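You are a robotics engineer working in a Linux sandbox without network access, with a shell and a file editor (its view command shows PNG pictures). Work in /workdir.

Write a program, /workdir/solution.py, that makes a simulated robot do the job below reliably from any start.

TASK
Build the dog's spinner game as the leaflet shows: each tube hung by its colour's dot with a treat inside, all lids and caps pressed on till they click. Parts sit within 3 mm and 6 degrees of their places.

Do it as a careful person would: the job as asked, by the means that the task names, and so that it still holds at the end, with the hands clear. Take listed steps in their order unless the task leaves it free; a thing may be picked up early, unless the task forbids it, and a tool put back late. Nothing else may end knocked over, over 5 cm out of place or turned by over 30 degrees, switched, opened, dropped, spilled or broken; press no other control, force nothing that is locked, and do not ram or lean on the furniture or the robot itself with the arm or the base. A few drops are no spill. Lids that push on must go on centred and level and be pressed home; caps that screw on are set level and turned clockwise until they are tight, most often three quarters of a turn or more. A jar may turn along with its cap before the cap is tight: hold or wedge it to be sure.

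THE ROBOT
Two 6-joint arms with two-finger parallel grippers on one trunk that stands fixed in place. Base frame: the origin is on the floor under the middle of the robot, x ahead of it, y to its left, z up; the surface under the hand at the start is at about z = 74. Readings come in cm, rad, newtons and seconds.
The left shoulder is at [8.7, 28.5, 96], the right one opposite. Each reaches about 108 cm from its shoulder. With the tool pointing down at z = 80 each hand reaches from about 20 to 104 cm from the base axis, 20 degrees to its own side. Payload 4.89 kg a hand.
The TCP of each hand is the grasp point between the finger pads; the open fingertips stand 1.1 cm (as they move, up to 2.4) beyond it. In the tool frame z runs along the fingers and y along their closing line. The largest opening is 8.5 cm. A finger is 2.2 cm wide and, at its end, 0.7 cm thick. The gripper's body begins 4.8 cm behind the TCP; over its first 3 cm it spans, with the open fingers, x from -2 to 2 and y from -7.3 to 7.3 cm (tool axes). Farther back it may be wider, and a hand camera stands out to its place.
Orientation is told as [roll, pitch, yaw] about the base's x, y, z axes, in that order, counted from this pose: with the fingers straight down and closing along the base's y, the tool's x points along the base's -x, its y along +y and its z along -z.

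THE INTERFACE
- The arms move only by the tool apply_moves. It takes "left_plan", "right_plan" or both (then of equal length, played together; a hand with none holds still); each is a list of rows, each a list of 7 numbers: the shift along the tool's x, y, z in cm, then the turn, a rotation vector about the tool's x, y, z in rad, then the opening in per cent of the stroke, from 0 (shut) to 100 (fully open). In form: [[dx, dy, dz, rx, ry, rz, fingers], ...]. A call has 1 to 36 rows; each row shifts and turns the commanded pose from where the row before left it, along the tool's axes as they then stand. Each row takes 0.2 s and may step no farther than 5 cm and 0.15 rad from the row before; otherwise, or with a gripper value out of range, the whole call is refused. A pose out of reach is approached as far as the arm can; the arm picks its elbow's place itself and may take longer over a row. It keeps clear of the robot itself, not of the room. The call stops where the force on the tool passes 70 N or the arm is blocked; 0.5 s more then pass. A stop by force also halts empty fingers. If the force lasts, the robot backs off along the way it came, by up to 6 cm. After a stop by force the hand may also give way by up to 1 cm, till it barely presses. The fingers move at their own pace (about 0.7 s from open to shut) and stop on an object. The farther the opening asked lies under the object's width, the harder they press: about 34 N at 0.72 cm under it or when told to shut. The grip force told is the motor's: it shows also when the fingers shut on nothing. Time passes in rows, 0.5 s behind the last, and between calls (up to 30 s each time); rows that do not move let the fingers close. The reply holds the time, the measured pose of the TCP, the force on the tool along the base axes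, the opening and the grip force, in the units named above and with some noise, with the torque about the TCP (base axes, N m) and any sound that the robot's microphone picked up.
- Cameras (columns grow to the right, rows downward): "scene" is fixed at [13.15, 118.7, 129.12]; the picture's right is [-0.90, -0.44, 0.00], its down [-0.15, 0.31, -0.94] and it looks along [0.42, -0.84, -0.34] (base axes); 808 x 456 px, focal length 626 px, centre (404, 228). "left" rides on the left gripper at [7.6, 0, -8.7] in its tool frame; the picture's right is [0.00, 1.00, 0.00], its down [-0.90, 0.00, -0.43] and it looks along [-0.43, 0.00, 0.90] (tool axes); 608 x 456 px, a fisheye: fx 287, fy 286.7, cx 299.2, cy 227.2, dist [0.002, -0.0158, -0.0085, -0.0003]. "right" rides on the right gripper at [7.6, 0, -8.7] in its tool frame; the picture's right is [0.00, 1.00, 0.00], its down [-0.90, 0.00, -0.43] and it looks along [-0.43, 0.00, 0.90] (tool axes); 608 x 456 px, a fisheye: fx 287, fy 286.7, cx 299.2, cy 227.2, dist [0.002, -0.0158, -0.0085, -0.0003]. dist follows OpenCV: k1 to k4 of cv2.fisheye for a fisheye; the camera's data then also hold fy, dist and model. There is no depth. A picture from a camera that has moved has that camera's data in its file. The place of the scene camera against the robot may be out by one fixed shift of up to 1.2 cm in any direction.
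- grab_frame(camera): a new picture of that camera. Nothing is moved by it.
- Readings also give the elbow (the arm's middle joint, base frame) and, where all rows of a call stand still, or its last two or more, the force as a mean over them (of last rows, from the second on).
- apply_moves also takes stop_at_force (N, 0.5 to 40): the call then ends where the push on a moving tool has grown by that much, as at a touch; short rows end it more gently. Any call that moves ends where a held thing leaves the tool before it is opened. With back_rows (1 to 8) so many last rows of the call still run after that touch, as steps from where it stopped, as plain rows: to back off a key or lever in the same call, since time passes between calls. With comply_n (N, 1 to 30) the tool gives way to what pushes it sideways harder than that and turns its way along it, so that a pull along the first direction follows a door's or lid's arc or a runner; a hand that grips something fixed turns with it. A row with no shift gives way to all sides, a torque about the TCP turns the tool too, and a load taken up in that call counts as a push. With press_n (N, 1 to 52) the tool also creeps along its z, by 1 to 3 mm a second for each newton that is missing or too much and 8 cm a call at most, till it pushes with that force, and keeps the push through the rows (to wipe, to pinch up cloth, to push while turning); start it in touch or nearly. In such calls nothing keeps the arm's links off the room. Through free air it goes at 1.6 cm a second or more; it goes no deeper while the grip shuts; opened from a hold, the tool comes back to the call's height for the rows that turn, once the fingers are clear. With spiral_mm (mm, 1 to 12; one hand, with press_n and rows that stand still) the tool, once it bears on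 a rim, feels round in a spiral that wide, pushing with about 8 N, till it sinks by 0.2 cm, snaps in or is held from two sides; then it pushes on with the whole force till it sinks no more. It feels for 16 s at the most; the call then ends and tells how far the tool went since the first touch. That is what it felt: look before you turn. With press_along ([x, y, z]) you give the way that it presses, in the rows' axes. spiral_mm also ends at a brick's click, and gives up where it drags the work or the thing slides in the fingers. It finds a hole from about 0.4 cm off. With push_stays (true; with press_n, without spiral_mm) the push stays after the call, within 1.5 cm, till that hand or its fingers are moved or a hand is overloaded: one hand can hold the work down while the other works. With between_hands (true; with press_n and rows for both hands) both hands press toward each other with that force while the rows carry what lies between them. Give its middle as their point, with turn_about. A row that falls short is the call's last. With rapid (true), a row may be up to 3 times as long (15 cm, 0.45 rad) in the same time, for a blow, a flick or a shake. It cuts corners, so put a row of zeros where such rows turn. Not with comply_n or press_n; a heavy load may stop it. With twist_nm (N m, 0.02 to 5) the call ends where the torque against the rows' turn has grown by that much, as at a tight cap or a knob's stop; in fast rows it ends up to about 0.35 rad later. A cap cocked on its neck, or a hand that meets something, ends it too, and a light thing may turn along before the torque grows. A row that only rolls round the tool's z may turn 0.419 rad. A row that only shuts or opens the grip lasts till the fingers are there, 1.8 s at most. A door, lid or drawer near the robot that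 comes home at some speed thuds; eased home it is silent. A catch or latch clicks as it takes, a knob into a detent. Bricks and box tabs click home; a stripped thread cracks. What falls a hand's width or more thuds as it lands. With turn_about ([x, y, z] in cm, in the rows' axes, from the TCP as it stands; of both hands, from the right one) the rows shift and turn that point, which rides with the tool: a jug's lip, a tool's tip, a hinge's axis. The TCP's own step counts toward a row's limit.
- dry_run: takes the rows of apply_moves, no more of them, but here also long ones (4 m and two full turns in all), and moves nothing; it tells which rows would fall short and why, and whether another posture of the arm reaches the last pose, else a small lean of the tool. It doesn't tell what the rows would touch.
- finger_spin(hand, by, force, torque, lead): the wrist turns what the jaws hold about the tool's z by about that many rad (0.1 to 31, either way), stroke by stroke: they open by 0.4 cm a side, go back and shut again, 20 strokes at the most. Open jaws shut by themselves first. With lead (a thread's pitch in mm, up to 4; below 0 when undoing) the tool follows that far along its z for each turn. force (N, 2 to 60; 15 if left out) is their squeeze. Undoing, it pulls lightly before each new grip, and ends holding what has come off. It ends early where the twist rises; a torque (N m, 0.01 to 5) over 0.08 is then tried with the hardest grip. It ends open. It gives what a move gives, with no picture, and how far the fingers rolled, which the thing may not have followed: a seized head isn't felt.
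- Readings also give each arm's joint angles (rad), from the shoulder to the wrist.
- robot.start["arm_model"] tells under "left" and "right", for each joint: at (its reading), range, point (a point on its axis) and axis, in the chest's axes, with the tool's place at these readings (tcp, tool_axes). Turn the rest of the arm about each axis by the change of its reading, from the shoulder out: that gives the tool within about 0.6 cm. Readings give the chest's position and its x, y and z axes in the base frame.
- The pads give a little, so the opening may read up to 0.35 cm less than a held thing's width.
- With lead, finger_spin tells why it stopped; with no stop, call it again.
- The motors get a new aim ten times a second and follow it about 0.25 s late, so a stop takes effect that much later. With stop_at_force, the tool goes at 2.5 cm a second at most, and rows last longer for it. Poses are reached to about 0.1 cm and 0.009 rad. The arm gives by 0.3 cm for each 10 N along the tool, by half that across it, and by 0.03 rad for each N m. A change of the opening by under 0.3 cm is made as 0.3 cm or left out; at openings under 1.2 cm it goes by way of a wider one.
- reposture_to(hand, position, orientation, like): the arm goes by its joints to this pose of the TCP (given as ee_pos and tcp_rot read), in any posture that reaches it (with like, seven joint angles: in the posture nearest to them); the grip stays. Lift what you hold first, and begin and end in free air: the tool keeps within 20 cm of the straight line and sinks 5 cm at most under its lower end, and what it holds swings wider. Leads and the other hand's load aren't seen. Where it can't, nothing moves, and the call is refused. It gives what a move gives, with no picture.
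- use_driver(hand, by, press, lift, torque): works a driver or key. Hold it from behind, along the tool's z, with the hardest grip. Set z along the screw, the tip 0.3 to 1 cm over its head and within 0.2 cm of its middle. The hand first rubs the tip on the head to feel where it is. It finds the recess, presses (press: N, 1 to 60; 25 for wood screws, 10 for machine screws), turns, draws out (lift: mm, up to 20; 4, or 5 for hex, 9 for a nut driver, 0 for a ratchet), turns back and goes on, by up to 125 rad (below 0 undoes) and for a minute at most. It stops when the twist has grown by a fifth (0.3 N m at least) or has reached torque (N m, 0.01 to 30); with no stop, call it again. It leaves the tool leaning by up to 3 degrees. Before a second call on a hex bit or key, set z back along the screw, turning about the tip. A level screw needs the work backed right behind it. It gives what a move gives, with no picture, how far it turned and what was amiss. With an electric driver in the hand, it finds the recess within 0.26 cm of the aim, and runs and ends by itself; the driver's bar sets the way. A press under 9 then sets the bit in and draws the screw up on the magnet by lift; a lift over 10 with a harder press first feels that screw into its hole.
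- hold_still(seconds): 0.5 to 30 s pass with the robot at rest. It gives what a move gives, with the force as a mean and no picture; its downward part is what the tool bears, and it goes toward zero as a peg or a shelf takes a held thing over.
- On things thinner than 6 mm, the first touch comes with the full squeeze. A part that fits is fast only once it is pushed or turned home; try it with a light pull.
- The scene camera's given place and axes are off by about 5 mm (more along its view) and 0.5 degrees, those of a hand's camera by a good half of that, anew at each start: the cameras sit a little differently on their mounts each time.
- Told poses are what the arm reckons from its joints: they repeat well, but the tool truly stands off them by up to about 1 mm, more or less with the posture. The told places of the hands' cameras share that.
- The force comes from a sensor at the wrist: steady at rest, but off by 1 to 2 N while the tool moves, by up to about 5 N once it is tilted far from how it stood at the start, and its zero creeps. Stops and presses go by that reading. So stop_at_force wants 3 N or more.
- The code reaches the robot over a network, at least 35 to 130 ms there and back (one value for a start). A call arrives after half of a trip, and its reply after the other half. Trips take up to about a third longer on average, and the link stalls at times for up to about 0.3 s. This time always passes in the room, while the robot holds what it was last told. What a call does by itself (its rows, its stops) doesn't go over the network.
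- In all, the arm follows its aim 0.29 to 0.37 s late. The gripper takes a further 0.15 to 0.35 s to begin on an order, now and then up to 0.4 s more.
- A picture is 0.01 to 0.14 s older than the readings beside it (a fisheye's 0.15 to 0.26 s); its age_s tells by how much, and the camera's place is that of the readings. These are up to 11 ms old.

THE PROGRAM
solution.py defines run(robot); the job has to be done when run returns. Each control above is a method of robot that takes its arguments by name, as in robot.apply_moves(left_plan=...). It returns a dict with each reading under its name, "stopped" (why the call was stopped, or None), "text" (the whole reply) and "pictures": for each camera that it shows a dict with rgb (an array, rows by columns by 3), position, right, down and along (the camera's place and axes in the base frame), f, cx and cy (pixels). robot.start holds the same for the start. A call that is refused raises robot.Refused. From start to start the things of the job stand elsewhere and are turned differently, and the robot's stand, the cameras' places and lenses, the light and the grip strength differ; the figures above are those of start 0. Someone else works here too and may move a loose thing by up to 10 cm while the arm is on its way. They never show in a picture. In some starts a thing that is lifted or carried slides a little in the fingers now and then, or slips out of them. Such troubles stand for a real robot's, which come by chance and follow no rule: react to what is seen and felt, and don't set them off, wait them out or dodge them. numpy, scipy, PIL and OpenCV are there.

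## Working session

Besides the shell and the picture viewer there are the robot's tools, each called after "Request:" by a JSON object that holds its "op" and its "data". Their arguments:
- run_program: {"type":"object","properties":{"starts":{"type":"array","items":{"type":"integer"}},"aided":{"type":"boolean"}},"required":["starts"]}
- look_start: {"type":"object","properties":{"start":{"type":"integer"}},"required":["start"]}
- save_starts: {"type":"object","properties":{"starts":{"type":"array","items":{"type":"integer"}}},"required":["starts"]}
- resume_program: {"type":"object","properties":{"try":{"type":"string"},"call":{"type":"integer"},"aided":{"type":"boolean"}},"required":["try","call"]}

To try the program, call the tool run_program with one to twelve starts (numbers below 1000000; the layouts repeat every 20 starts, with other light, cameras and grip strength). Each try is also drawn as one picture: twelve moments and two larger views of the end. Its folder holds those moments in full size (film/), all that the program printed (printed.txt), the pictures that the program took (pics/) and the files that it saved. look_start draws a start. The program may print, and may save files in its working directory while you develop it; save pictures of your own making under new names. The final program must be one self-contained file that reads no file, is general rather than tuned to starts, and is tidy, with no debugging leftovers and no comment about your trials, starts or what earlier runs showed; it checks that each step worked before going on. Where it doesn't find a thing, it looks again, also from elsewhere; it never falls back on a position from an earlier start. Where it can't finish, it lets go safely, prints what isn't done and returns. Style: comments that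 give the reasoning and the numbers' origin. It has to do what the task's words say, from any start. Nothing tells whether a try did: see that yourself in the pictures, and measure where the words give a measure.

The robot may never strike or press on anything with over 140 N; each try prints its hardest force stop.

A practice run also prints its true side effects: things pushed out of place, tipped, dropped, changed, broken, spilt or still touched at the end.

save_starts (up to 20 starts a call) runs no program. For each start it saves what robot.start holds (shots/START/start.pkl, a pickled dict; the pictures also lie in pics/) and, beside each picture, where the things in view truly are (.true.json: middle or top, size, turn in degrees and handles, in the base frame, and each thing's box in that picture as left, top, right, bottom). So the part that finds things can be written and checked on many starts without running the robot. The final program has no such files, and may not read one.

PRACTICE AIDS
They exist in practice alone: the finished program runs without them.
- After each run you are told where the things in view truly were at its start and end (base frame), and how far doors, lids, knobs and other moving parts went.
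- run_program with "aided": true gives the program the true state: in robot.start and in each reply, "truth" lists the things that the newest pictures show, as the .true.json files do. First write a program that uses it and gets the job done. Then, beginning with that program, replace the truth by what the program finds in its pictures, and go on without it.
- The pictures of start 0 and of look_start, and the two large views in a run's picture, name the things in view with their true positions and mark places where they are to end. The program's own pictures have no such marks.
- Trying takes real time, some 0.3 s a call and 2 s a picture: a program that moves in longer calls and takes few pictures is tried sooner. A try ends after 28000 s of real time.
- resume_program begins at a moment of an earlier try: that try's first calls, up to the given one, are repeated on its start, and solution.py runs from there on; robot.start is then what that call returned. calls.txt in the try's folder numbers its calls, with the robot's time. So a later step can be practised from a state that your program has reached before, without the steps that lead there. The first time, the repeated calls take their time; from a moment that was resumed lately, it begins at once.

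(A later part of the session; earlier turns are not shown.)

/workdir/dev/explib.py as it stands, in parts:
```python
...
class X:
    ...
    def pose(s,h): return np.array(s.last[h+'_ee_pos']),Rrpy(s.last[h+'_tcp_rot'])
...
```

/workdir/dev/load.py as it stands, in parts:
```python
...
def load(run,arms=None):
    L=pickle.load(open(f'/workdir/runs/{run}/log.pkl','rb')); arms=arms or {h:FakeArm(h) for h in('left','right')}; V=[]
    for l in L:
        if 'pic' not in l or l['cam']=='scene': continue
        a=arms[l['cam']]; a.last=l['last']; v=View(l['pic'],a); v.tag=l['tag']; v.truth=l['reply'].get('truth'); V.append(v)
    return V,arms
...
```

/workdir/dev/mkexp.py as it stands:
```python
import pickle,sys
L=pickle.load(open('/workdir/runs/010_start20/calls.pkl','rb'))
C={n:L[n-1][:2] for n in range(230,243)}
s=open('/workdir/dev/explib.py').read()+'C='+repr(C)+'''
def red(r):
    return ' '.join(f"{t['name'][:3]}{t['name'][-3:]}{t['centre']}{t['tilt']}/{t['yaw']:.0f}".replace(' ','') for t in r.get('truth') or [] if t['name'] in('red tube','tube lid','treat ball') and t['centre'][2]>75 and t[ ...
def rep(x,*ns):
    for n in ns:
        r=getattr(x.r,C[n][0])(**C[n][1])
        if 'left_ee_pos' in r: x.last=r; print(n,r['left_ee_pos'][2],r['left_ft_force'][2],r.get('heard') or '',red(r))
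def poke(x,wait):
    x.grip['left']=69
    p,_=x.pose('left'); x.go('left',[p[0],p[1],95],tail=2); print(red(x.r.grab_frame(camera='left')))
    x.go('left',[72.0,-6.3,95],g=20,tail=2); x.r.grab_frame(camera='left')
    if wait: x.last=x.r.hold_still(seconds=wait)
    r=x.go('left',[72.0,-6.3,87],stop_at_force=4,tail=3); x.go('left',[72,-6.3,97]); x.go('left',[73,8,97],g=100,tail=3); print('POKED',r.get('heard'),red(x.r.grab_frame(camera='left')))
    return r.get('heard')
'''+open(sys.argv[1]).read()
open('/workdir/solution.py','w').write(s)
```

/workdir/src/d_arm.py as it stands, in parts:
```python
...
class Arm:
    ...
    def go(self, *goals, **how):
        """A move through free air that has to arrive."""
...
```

```bash
cd /workdir
for s in 22 31 24 30; do echo == $s; sed -n '/INSTALL lid/,/PICK cap/p' runs/023_start$s/trace.txt | grep -E "INSTALL lid|TOUCH|snap|thud|pop|PRESS|measure tube|SETB" | sed 's/ *move / /; s/measure //' | cut -c1-125; grep -n -E "thud|pop" runs/023_start$s/trace.txt | cut -c1-140 | head -4; done
```

```text
== 22
[195] INSTALL lid 0
[198]    tube 0.86 at [63.62 13.33 83.08] tilt 1.0 | err [ 0.02 -0.17  0.08] tt 1 yaw -0.6
[201] l z 89.14 miss [ 0.04 -0.03 -0.71] F [0.3 1.  2.6] op 4.87 38.6  TOUCH
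[204] l z 88.95 miss [-0.01 -0.03 -1.01] F [-1.37  0.58 21.88] op 4.87 38.5 snap 
[213] INSTALL lid 1
[216]    tube 0.86 at [63.28  5.48 83.16] tilt 0.5 | err [-0.02 -0.12  0.16] tt 0 yaw 0.5
[219] l z 89.24 miss [-0.05 -0.06 -0.63] F [0.4 0.4 1.9] op 4.84 38.6  TOUCH
[222] l z 89.01 miss [ 0.03 -0.04 -0.97] F [-0.86  0.86 20.28] op 4.84 38.5 snap 
[231] INSTALL lid 2
[234]    tube 0.91 at [62.87 -2.3  83.02] tilt 0.4 | err [-0.03 -0.1   0.02] tt 0 yaw 0.1
[237] l z 89.22 miss [-0.02  0.03 -0.79] F [0.3 1.  2.3] op 4.87 38.3  TOUCH
[240] l z 88.81 miss [-0.02 -0.08 -0.79] F [-0.75  0.49 15.65] op 4.76 38.6 thud, thud, thud, thud 
[242] l z 88.68 miss [ 0.07 -0.08 -1.46] F [-3.09  1.27 26.81] op 4.76 38.9 snap 
153:[160]    move l z 90.37 miss [ 0.05 -0.02  0.04] F [-0.14  0.9   0.43] op 3.16 0.1 thud 
171:[174]    move l z 90.5 miss [ 0.02 -0.03  0.01] F [0.82 0.57 0.3 ] op 3.16 0.1 thud 
251:[240]    move l z 88.81 miss [-0.02 -0.08 -0.79] F [-0.75  0.49 15.65] op 4.76 38.6 thud, thud, thud, thud 
== 31
[221] INSTALL lid 0
[224]    tube 0.77 at [62.75  8.02 82.93] tilt 0.5 | err [-0.15 -0.08 -0.07] tt 0 yaw -0.6
[227] l z 89.17 miss [-0.01 -0.02 -0.84] F [-0.1 -0.7  2.4] op 4.88 29.7  TOUCH
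[230] l z 88.88 miss [-0.1   0.1  -0.91] F [-2.44  0.64 20.57] op 4.88 30.0 snap 
[240] INSTALL lid 1
[243]    tube 0.77 at [63.36  0.26 82.95] tilt 0.6 | err [-0.04 -0.04 -0.05] tt 0 yaw -0.6
[246] l z 89.31 miss [-0.    0.02 -0.79] F [ 0.3 -0.3  1.7] op 4.92 29.9  TOUCH
[254] PRESS HOME
[258] l z 90.46 miss [-0.03  0.04 -1.71] F [ 0.  -0.4  2.6] op 2.81 0.5  TOUCH
[262] l z 90.3 miss [-0.04  0.04 -1.44] F [-1.26  0.34 28.22] op 2.77 3.7 snap 
[270] INSTALL lid 2
[273]    tube 0.81 at [64.02 -7.5  82.95] tilt 2.6 | err [-0.08 -0.1  -0.05] tt 3 yaw -0.7
[276] l z 89.75 miss [-0.    0.09 -1.4 ] F [ 1.  -0.5 -0.5] op 4.77 29.8  TOUCH
[277] l z 91.05 miss [-0.03 -0.09 -0.2 ] F [-0.09 -0.34 -0.23] op 4.77 29.8 thud, thud 
[278] l z 91.79 miss [-0.05 -0.11 -0.06] F [-0.51 -0.03 -0.01] op 4.77 29.6 pop, thud, thud, thud 
[280]    tube 0.24 at [64.11 -7.52 82.97] tilt 0.8 | err [-0.39 -0.02 -0.23] tt 4 yaw 8.3
[283] l z 89.84 miss [-0.    0.01 -1.48] F [ 0.  -0.3  1.4] op 4.77 29.3  TOUCH
[287]    tube 0.72 at [63.85 -7.59 82.95] tilt 3.5 | err [-0.05 -0.09 -0.05] tt 4 yaw 0.3
[290] l z 89.54 miss [ 0.   -0.03 -1.17] F [ 0.4 -0.4  1.4] op 4.77 28.7  TOUCH
[294]    tube 0.75 at [63.96 -7.68 82.96] tilt 1.2 | err [ 0.06 -0.08 -0.04] tt 10 yaw 0.3
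[297] l z 89.13 miss [-0.04 -0.05 -0.82] F [-0.8  0.1  2.2] op 4.77 29.6  TOUCH
[299] l z 89.01 miss [-0.03  0.04 -0.68] F [-1.61  1.1  14.6 ] op 4.77 30.0 snap 
186:[185]    move r z 90.35 miss [0.07 0.06 0.  ] F [0.19 0.   0.92] op 3.26 0.1 thud 
204:[200]    move l z 90.41 miss [ 0.02 -0.03 -0.05] F [-0.37 -0.53  0.82] op 3.26 0.1 thud 
222:[214]    move l z 90.55 miss [ 0.   -0.04 -0.11] F [ 0.04 -0.34  0.98] op 3.15 0.0 thud 
294:[277]    move l z 91.05 miss [-0.03 -0.09 -0.2 ] F [-0.09 -0.34 -0.23] op 4.77 29.8 thud, thud 
== 24
[198] INSTALL lid 0
[201]    tube 0.8 at [61.48 17.59 83.12] tilt 2.9 | err [ 0.18 -0.01  0.12] tt 3 yaw 0.0
[204] l z 89.82 miss [-0.02 -0.12 -1.31] F [ 0.5  0.3 -0.7] op 4.93 29.0  TOUCH
[207]    tube 0.79 at [61.42 17.62 83.11] tilt 1.0 | err [ 0.12 -0.08  0.11] tt 1 yaw -1.0
[210] l z 89.23 miss [-0.03  0.02 -0.7 ] F [-0.1 -0.2  1.8] op 4.93 28.5  TOUCH
[213] l z 88.97 miss [ 0.03 -0.08 -0.94] F [-0.71  0.39 21.25] op 4.93 28.8 snap 
[222] INSTALL lid 1
[225]    tube 0.79 at [61.26  9.85 83.15] tilt 1.3 | err [ 0.16 -0.05  0.15] tt 1 yaw 0.3
[228] l z 89.21 miss [-0.07 -0.08 -0.66] F [ 0.  -0.3  2.5] op 4.87 28.6  TOUCH
[234] l z 88.03 miss [ 0.12 -0.12 -1.22] F [-3.23  0.64 25.98] op 4.76 25.3 snap 
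[243] INSTALL lid 2
[246]    tube 0.87 at [61.2   2.   83.11] tilt 1.0 | err [0.1  0.   0.11] tt 1 yaw 0.2
[249] l z 89.2 miss [ 0.03  0.   -0.71] F [-0.1  0.2  2. ] op 4.76 28.7  TOUCH
[252] l z 89.04 miss [ 0.   -0.04 -1.04] F [-2.27  1.04 21.41] op 4.76 28.7 snap 
172:[176]    move r z 90.45 miss [ 0.06 -0.03  0.02] F [ 0.56  0.29 -0.38] op 3.25 0.0 thud 
190:[191]    move l z 90.66 miss [ 0.06  0.06 -0.04] F [0.16 0.56 0.69] op 3.15 0.1 thud 
== 30
[214] INSTALL lid 0
[217]    tube 0.8 at [73.64  8.03 83.1 ] tilt 0.8 | err [-0.16 -0.17  0.1 ] tt 0 yaw -0.3
[220] l z 89.28 miss [ 0.05  0.02 -0.78] F [0.  0.2 1.4] op 4.76 32.7  TOUCH
[223] l z 89.09 miss [-0.05  0.07 -1.01] F [-2.39  0.87 19.62] op 4.76 33.0 snap 
[232] INSTALL lid 1
[235]    tube 0.84 at [73.93  0.3  83.13] tilt 0.3 | err [-0.17 -0.1   0.13] tt 0 yaw 0.5
[238] l z 89.21 miss [-0.05  0.03 -0.75] F [0.9 0.8 1.4] op 4.84 32.5  TOUCH
[241] l z 89.0 miss [ 0.01  0.05 -0.99] F [-0.65  1.33 17.65] op 4.84 31.7 snap 
[250] INSTALL lid 2
[253]    tube 0.79 at [74.21 -7.5  83.12] tilt 0.2 | err [-0.19 -0.1   0.12] tt 0 yaw 0.5
[256] l z 89.22 miss [ 0.03  0.02 -0.71] F [0.1 0.6 1.3] op 4.87 33.1  TOUCH
[258] l z 89.09 miss [-0.03  0.03 -0.67] F [-0.36  0.49 12.49] op 4.87 32.9 snap 
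```

```bash
cd /workdir && ls -ld --time-style=full-iso runs/022* runs/023* | awk '{print $7,$9}' | cut -c1-8,19-; cat > dev/tl.py <<'EOF'
import pickle,sys,numpy as np
L=pickle.load(open(f'/workdir/runs/{sys.argv[1]}/calls.pkl','rb')); keys=sys.argv[2].split(','); prev=None
for n in range(int(sys.argv[3]),int(sys.argv[4])+1):
    name,kw,r=L[n-1]
    s=' '.join(f"{t['name'][:3]}{t['name'][-3:]}{t['centre']}{t['tilt']}/{t['yaw']:.0f}".replace(' ','') for t in r.get('truth') or [] if any(k in t['name'] for k in keys) and (t['centre'][2]>78 or len(sys.argv)>5))
    if s!=prev or r.get('heard'): print(n,r.get('t'),r.get('heard') or '',s)
    prev=s
EOF
python3 dev/tl.py 023_start22 yellow\ tube,treat\ ball,tube\ lid 218 241
```

```text
14:15:53 runs/022_start21
14:32:41 runs/023_start22
14:34:42 runs/023_start24
14:26:54 runs/023_start25
14:26:56 runs/023_start26
14:27:43 runs/023_start27
14:26:07 runs/023_start28
14:28:19 runs/023_start29
14:34:47 runs/023_start30
14:40:55 runs/023_start31
14:29:18 runs/023_start32
14:24:09 runs/023_start33
14:26:30 runs/023_start34
218 None  treall[63.2,5.6,79.9]7/-128 yelube[63.3,5.6,83.0]0/-93 treall[62.9,-2.2,79.9]2/133 treall[63.3,13.4,79.9]8/135
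219 421.2  treall[63.1,5.6,79.9]8/-128 yelube[63.2,5.7,83.0]0/-93 treall[62.9,-2.2,79.9]2/133 treall[63.4,13.4,79.9]8/135
220 423.2  treall[63.1,5.6,79.9]8/-128 yelube[63.3,5.7,83.0]0/-93 treall[62.9,-2.2,79.9]2/133 treall[63.4,13.4,79.9]8/135
221 424.7  treall[63.1,5.6,79.9]8/-128 yelube[63.3,5.6,83.0]1/-93 treall[62.9,-2.2,79.9]2/133 treall[63.4,13.4,79.9]9/135
222 426.4 snap treall[63.1,5.6,79.9]8/-128 yelube[63.3,5.7,83.0]1/-93 treall[62.9,-2.2,79.9]2/133 treall[63.4,13.4,79.9]9/136
223 427.8  treall[63.0,5.7,79.9]8/-129 yelube[63.2,5.8,83.0]1/-94 treall[62.9,-2.2,79.9]2/133 treall[63.4,13.4,79.9]9/135
224 429.4  treall[63.1,5.7,79.9]8/-129 yelube[63.2,5.7,83.0]0/-94 treall[62.9,-2.2,79.9]2/133 treall[63.4,13.4,79.9]9/135
227 None  treall[63.1,5.7,79.9]8/-129 yelube[63.2,5.7,83.0]0/-94 treall[62.9,-2.2,79.9]2/133 treall[63.4,13.4,79.9]9/135 tublid[63.5,13.5,87.3]1/92
231 None  treall[63.1,5.7,79.9]8/-129 yelube[63.2,5.7,83.0]0/-94 treall[62.9,-2.2,79.9]2/133 treall[63.4,13.4,79.9]9/135
232 446.8  treall[63.1,5.7,79.9]8/-129 yelube[63.2,5.7,83.0]0/-94 treall[62.9,-2.2,79.9]2/133 treall[63.4,13.4,79.9]9/135 tublid[44.7,38.1,90.0]0/-97
233 450.9  treall[63.1,5.7,79.9]8/-129 yelube[63.2,5.7,83.0]0/-94 treall[62.9,-2.2,79.9]2/133 treall[63.4,13.4,79.9]9/135 tublid[62.9,-0.3,93.0]0/5
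235 454.1  treall[63.1,5.7,79.9]8/-129 yelube[63.2,5.7,83.0]0/-94 treall[62.9,-2.2,79.9]2/133 treall[63.4,13.4,79.9]9/135 tublid[62.8,-2.2,89.2]0/5
237 456.1  treall[63.2,5.7,79.9]9/-127 yelube[63.3,5.7,83.0]0/-93 treall[63.5,-2.0,79.9]5/133 treall[63.4,13.4,79.9]9/135 tublid[62.8,-2.1,87.4]0/5
238 457.9  treall[63.2,5.7,79.9]9/-127 yelube[63.3,5.7,83.0]1/-93 treall[63.5,-2.1,79.9]3/133 treall[63.4,13.4,79.9]9/135 tublid[62.9,-2.1,87.4]0/5
239 459.5  treall[63.2,5.7,79.9]9/-127 yelube[63.3,5.7,83.0]1/-93 treall[63.5,-2.2,79.9]4/133 treall[63.4,13.4,79.9]9/135 tublid[62.9,-2.1,87.4]0/5
240 461.9 thud, thud, thud, thud treall[63.4,-2.6,79.9]81/130 treall[63.7,13.2,80.0]29/148 tublid[62.9,-2.2,87.4]0/12
241 463.5  treall[63.4,-2.7,79.9]80/152 treall[63.3,13.5,79.8]45/132 tublid[62.9,-2.2,87.4]1/12
```

```bash
cd /workdir && cat > /tmp/e.py <<'EOF'
def run(robot):
    x=X(robot); rep(x,240); x.grip['left']=0
    p,R=x.pose('left'); robot.grab_frame(camera='left')
    piv=np.array([73.4,13.2,84.4])+[0,0,0.25]; x.go('left',p+[0,0,0.25],R,tail=2)
    def swing(a):
        Q=Rot.from_rotvec(np.radians(a)*np.array([0.07,0.9976,0])).as_matrix(); r=x.go('left',piv+Q@(p+[0,0,0.25]-piv),Q@R,tail=3); print(a,r['left_ft_force'],red(robot.grab_frame(camera='left')))
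    swing(7); swing(14); swing(7); swing(0)
    x.go('left',p+[0,0,0.05],R,tail=2)
    x.go('left',g=69,tail=2)
    for k in range(2):
        if poke(x,0): break
EOF
python3 dev/mkexp.py /tmp/e.py
```

```text
(no output)
```

Request:
{"op": "resume_program", "data": {"try": "010_start20", "call": 239, "aided": true}}

```text
start 20: the program ran to its end; ended at 475 s after 29 calls; force stops 0; side effects: none; picture: runs/024_start20/film.png
truly, at the start (base frame, cm): spinner board middle [72.8, 5.4, 75.3], turned -94.0 degrees; forked post middle [57.3, -16.5, 79.6], turned -88.0 degrees; forked post middle [80.1, -42.0, 79.6], turned -4.0 degrees; forked post middle [76.9, -30.9, 79.6], turned 133.0 degrees; forked post middle [57.2, -25.3, 79.6], turned -9.0 degrees; red tube middle [73.4, -21.1, 78.6], turned 23.0 degrees; treat ball middle [88.4, -0.9, 75.1], turned 159.0 degrees; yellow tube middle [86.0, -20.9, 78.6], turned 90.0 degrees; treat ball middle [54.1, 30.1, 75.1], turned -176.0 degrees; blue tube middle [63.7, -17.1, 78.6], turned 97.0 degrees; treat ball middle [59.8, 12.0, 75.1], turned -76.0 degrees; post cap middle [81.7, 32.5, 74.8], turned 71.0 degrees; post cap middle [83.6, 26.4, 74.8], turned -123.0 degrees; post cap middle [72.3, 25.5, 74.8], turned -76.0 degrees; post cap middle [64.4, 29.2, 74.8], turned -64.0 degrees; tube lid middle [61.3, 39.2, 74.7], turned -6.0 degrees
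truly, at the end (base frame, cm): spinner board middle [71.5, 5.6, 75.3], turned -88.0 degrees; forked post middle [71.1, 17.3, 80.6], turned -88.0 degrees; forked post middle [71.8, -6.1, 80.6], turned -88.0 degrees; forked post middle [71.3, 9.5, 80.6], turned 92.0 degrees; forked post middle [71.6, 1.7, 80.6], turned -88.0 degrees; red tube middle [75.5, 14.4, 78.7], turned 91.0 degrees; treat ball middle [71.7, -1.9, 79.9], turned 166.0 degrees; yellow tube middle [71.6, 5.7, 83.0], turned -88.0 degrees; blue tube middle [71.7, -2.1, 83.0], turned -89.0 degrees; treat ball middle [71.0, 5.9, 79.8], turned -116.0 degrees; post cap middle [81.7, 32.5, 74.8], turned 71.0 degrees; post cap middle [83.6, 26.4, 74.8], turned -123.0 degrees; post cap middle [72.3, 25.5, 74.8], turned -76.0 degrees; post cap middle [64.4, 29.2, 74.8], turned -64.0 degrees; tube lid middle [80.2, 15.2, 79.4], turned 91.0 degrees; tube lid middle [70.3, 44.7, 74.7], turned 61.0 degrees
240 89.07 0.4  redube[73.4,13.2,83.0]0/86 treall[73.5,13.1,79.9]15/179 tublid[73.4,13.2,87.3]0/79
444.6 [73.47 13.24 89.36] F [0.6, -0.3, -1.4] op 4.87 34.6 
446.1 [73.97 13.23 89.29] F [0.8, 0.0, -1.0] op 4.87 34.5 
7 [0.8, 0.0, -1.0] redube[73.2,13.2,83.2]7/86 treall[73.5,13.1,80.1]22/178 tublid[73.7,13.2,87.5]7/79
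447.7 [74.63 13.19 89.15] F [1.0, -0.5, -1.1] op 4.87 34.6 
14 [1.0, -0.5, -1.1] redube[73.1,13.2,83.3]15/85 treall[72.9,13.1,80.1]30/178 tublid[74.2,13.1,87.4]15/79
449.3 [74.03 13.2  89.26] F [1.0, -0.4, -1.3] op 4.87 34.3 
7 [1.0, -0.4, -1.3] redube[73.3,13.1,83.2]7/86 treall[73.6,13.1,80.1]24/177 tublid[73.8,13.1,87.5]7/79
450.9 [73.51 13.15 89.28] F [0.2, -0.4, -0.2] op 4.87 34.9 
0 [0.2, -0.4, -0.2] redube[73.4,13.1,83.2]1/86 treall[74.1,13.0,80.1]19/176 tublid[73.5,13.1,87.5]1/79
452.3 [73.4  13.35 89.17] F [0.5, -0.7, -1.1] op 4.87 34.7 
454.0 [73.38 13.34 89.13] F [-0.3, -0.6, 0.1] op 5.92 0.5 ['heard: pop']
455.5 [73.44 13.27 95.04] F [0.2, 0.0, -0.5] op 5.88 0.0 
redube[71.0,12.9,83.2]32/114 treall[69.9,12.8,80.2]55/115 tublid[72.6,13.7,87.6]31/101
457.7 [71.96 -6.28 94.93] F [0.7, -0.2, -0.3] op 1.72 0.1 
461.5 [72.07 -6.28 88.62] F [0.3, -0.2, 1.4] op 1.72 0.1 ["stopped in row 2 (left hand): the force on the tool changed by as much as was asked; the commanded pose now lies on the row's line, as far along as the tool got"]
462.8 [71.9  -6.32 97.01] F [1.0, 0.0, -0.3] op 1.72 0.1 
464.9 [73.02  7.99 96.99] F [0.5, -0.3, -0.1] op 8.53 0.1 
POKED None redube[75.5,14.4,78.7]90/91 treall[74.7,14.4,78.0]137/94 tublid[80.2,15.2,79.4]90/91
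466.3 [73.03  7.96 94.95] F [0.2, -0.8, -0.1] op 5.92 0.1 
redube[75.5,14.4,78.7]90/91 treall[74.7,14.4,78.0]137/94 tublid[80.2,15.2,79.4]90/91
468.3 [72.01 -6.24 94.99] F [0.6, 0.0, 0.2] op 1.76 0.0 
471.9 [72.05 -6.2  88.62] F [0.8, -0.3, 1.9] op 1.76 0.0 ["stopped in row 2 (left hand): the force on the tool changed by as much as was asked; the commanded pose now lies on the row's line, as far along as the tool got"]
473.2 [72.01 -6.34 96.98] F [0.5, 0.1, -1.1] op 1.76 0.2 
475.4 [72.98  7.92 97.07] F [-0.2, -0.8, -0.4] op 8.53 0.1 
POKED None redube[75.5,14.4,78.7]90/91 treall[74.7,14.4,78.0]137/93 tublid[80.2,15.2,79.4]90/91
```

```bash
cd /workdir && cat > /tmp/e.py <<'EOF'
def run(robot):
    x=X(robot); rep(x,240); x.grip['left']=0
    def st(tag):
        r=robot.grab_frame(camera='left'); print(tag,' '.join(f"{t['name'][:3]}{t['name'][-3:]}{t['centre']}{t['tilt']}/{t['yaw']:.0f}".replace(' ','') for t in r['truth'] if t['name'] in('red tube','tube lid')))
    p,R=x.pose('left')
    x.go('left',p+[0,0,5],R,step=2); x.go('left',[61,16,94],R,step=2); x.go('left',[61,16,84.8],R,tail=2,step=2); st('held')
    x.go('left',g=75,tail=2); st('released'); x.last=robot.hold_still(seconds=2); st('later')
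    x.go('left',g=0,tail=2); x.go('left',dp=[0,0,0.4],tail=2); x.go('left',g=75,tail=2); st('dropped')
    x.go('left',dp=[0.9,0,0],tail=2,step=0.2); st('nudged')
    x.go('left',dp=[-0.4,0,0],tail=2,step=0.2);x.go('left',g=0,tail=2); x.go('left',dp=[0,0,0.6],tail=2); x.go('left',g=75,tail=2); st('dropped')
EOF
python3 dev/mkexp.py /tmp/e.py
```

```text
(no output)
```

Request:
{"op": "resume_program", "data": {"try": "010_start20", "call": 239, "aided": true}}

```text
start 20: the program ran to its end; ended at 469 s after 20 calls; force stops 0; side effects: wj red tube on the floor; wj treat1 on the floor; wj tube lid1 on the floor; wj tube lid1 does not stay where it was left; picture: runs/025_start20/film.png
truly, at the start (base frame, cm): spinner board middle [72.8, 5.4, 75.3], turned -94.0 degrees; forked post middle [57.3, -16.5, 79.6], turned -88.0 degrees; forked post middle [80.1, -42.0, 79.6], turned -4.0 degrees; forked post middle [76.9, -30.9, 79.6], turned 133.0 degrees; forked post middle [57.2, -25.3, 79.6], turned -9.0 degrees; red tube middle [73.4, -21.1, 78.6], turned 23.0 degrees; treat ball middle [88.4, -0.9, 75.1], turned 159.0 degrees; yellow tube middle [86.0, -20.9, 78.6], turned 90.0 degrees; treat ball middle [54.1, 30.1, 75.1], turned -176.0 degrees; blue tube middle [63.7, -17.1, 78.6], turned 97.0 degrees; treat ball middle [59.8, 12.0, 75.1], turned -76.0 degrees; post cap middle [81.7, 32.5, 74.8], turned 71.0 degrees; post cap middle [83.6, 26.4, 74.8], turned -123.0 degrees; post cap middle [72.3, 25.5, 74.8], turned -76.0 degrees; post cap middle [64.4, 29.2, 74.8], turned -64.0 degrees; tube lid middle [61.3, 39.2, 74.7], turned -6.0 degrees
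truly, at the end (base frame, cm): spinner board middle [78.0, 2.3, 75.3], turned -95.0 degrees; forked post middle [86.7, 21.8, 74.9], turned 163.0 degrees; forked post middle [77.0, -9.3, 80.6], turned -95.0 degrees; forked post middle [78.4, 6.2, 80.6], turned 85.0 degrees; forked post middle [77.7, -1.6, 80.6], turned -95.0 degrees; yellow tube middle [104.3, -14.4, 76.4], turned -69.0 degrees; blue tube middle [77.2, -5.5, 83.0], turned -95.0 degrees; post cap middle [81.7, 32.5, 74.8], turned 71.0 degrees; post cap middle [83.6, 26.4, 74.8], turned -123.0 degrees; post cap middle [72.3, 25.5, 74.8], turned -76.0 degrees; post cap middle [64.4, 29.2, 74.8], turned -64.0 degrees; tube lid middle [-18.1, -97.8, 2.5], turned 61.0 degrees; tube lid middle [70.3, 44.7, 74.7], turned 61.0 degrees; tube lid middle [84.9, 39.3, 74.7], turned 15.0 degrees; treat stand middle [60.0, -1.2, 74.4], turned -90.0 degrees; purple button base middle [63.6, -48.7, 75.0], turned -90.0 degrees
240 89.07 0.4  redube[73.4,13.2,83.0]0/86 tublid[73.4,13.2,87.3]0/79
444.5 [73.45 13.27 94.12] F [0.9, -0.7, -1.9] op 4.87 34.5 
446.6 [61.   16.   94.03] F [0.6, -0.9, -0.7] op 4.87 34.6 
448.8 [61.05 15.98 84.77] F [0.8, 0.1, -0.3] op 4.87 35.0 
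held redube[61.0,15.9,78.7]0/86 tublid[61.0,15.9,83.0]0/79 tublid[70.3,44.7,74.7]0/61 tublid[84.9,39.3,74.7]0/15
450.6 [61.04 15.98 84.76] F [0.6, -0.1, 0.6] op 6.4 0.1 
released redube[61.0,15.9,78.6]0/85 tublid[61.0,15.9,82.9]0/79 tublid[70.3,44.7,74.7]0/61 tublid[84.9,39.3,74.7]0/15
later redube[61.0,15.9,78.6]0/85 tublid[61.0,15.9,82.9]0/79 tublid[70.3,44.7,74.7]0/61 tublid[84.9,39.3,74.7]0/15
455.9 [61.05 15.98 84.77] F [0.6, -0.2, 0.5] op 4.87 34.9 
457.2 [61.02 15.99 85.14] F [0.0, 0.2, -0.8] op 4.87 34.7 
459.1 [61.03 15.99 85.14] F [0.2, 0.3, 0.1] op 6.4 0.1 
dropped redube[61.0,15.9,78.6]0/84 tublid[61.0,15.9,82.9]0/78 tublid[70.3,44.7,74.7]0/61 tublid[84.9,39.3,74.7]0/15
461.3 [61.95 15.9  85.15] F [0.4, -0.9, 0.2] op 6.4 0.0 ['heard: pop, thud, thud, thud']
nudged redube[57.5,-260.3,150.8]134/-148 tublid[17.5,-52.8,69.6]164/-72 tublid[70.3,44.7,74.7]0/61 tublid[84.9,39.3,74.7]0/15
462.9 [61.57 16.01 85.13] F [0.3, -0.3, 0.2] op 6.4 0.0 ['heard: thud, thud, thud, thud']
465.4 [61.57 16.   85.13] F [0.6, 0.1, 0.9] op 0.0 24.8 
466.7 [61.57 16.   85.75] F [0.8, -0.3, -0.5] op 0.0 25.1 
468.6 [61.57 16.   85.74] F [0.7, -0.2, -0.5] op 6.45 0.0 
dropped redube[143.0,-282.2,2.1]90/5 tublid[-18.6,-97.8,2.5]105/-132 tublid[70.3,44.7,74.7]0/61
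```

```bash
cd /workdir; ls; ls runs | tail -30; wc -l src/*
```

```text
dev
pics
runs
shots
solution.py
src
start0
tool_mont.py
v
009_start9
010_start20
010_start21
010_start23
011_start20
012_start20
013_start20
014_start20
015_start20
016_start20
017_start20
018_start20
019_start20
020_start20
021_start20
022_start21
023_start22
023_start24
023_start25
023_start26
023_start27
023_start28
023_start29
023_start30
023_start31
023_start32
023_start33
023_start34
024_start20
025_start20
  246 src/a_geometry.py
  179 src/b_vision.py
  167 src/c_finding.py
  164 src/d_arm.py
   77 src/e_plan.py
  530 src/f_job.py
 1363 total
```

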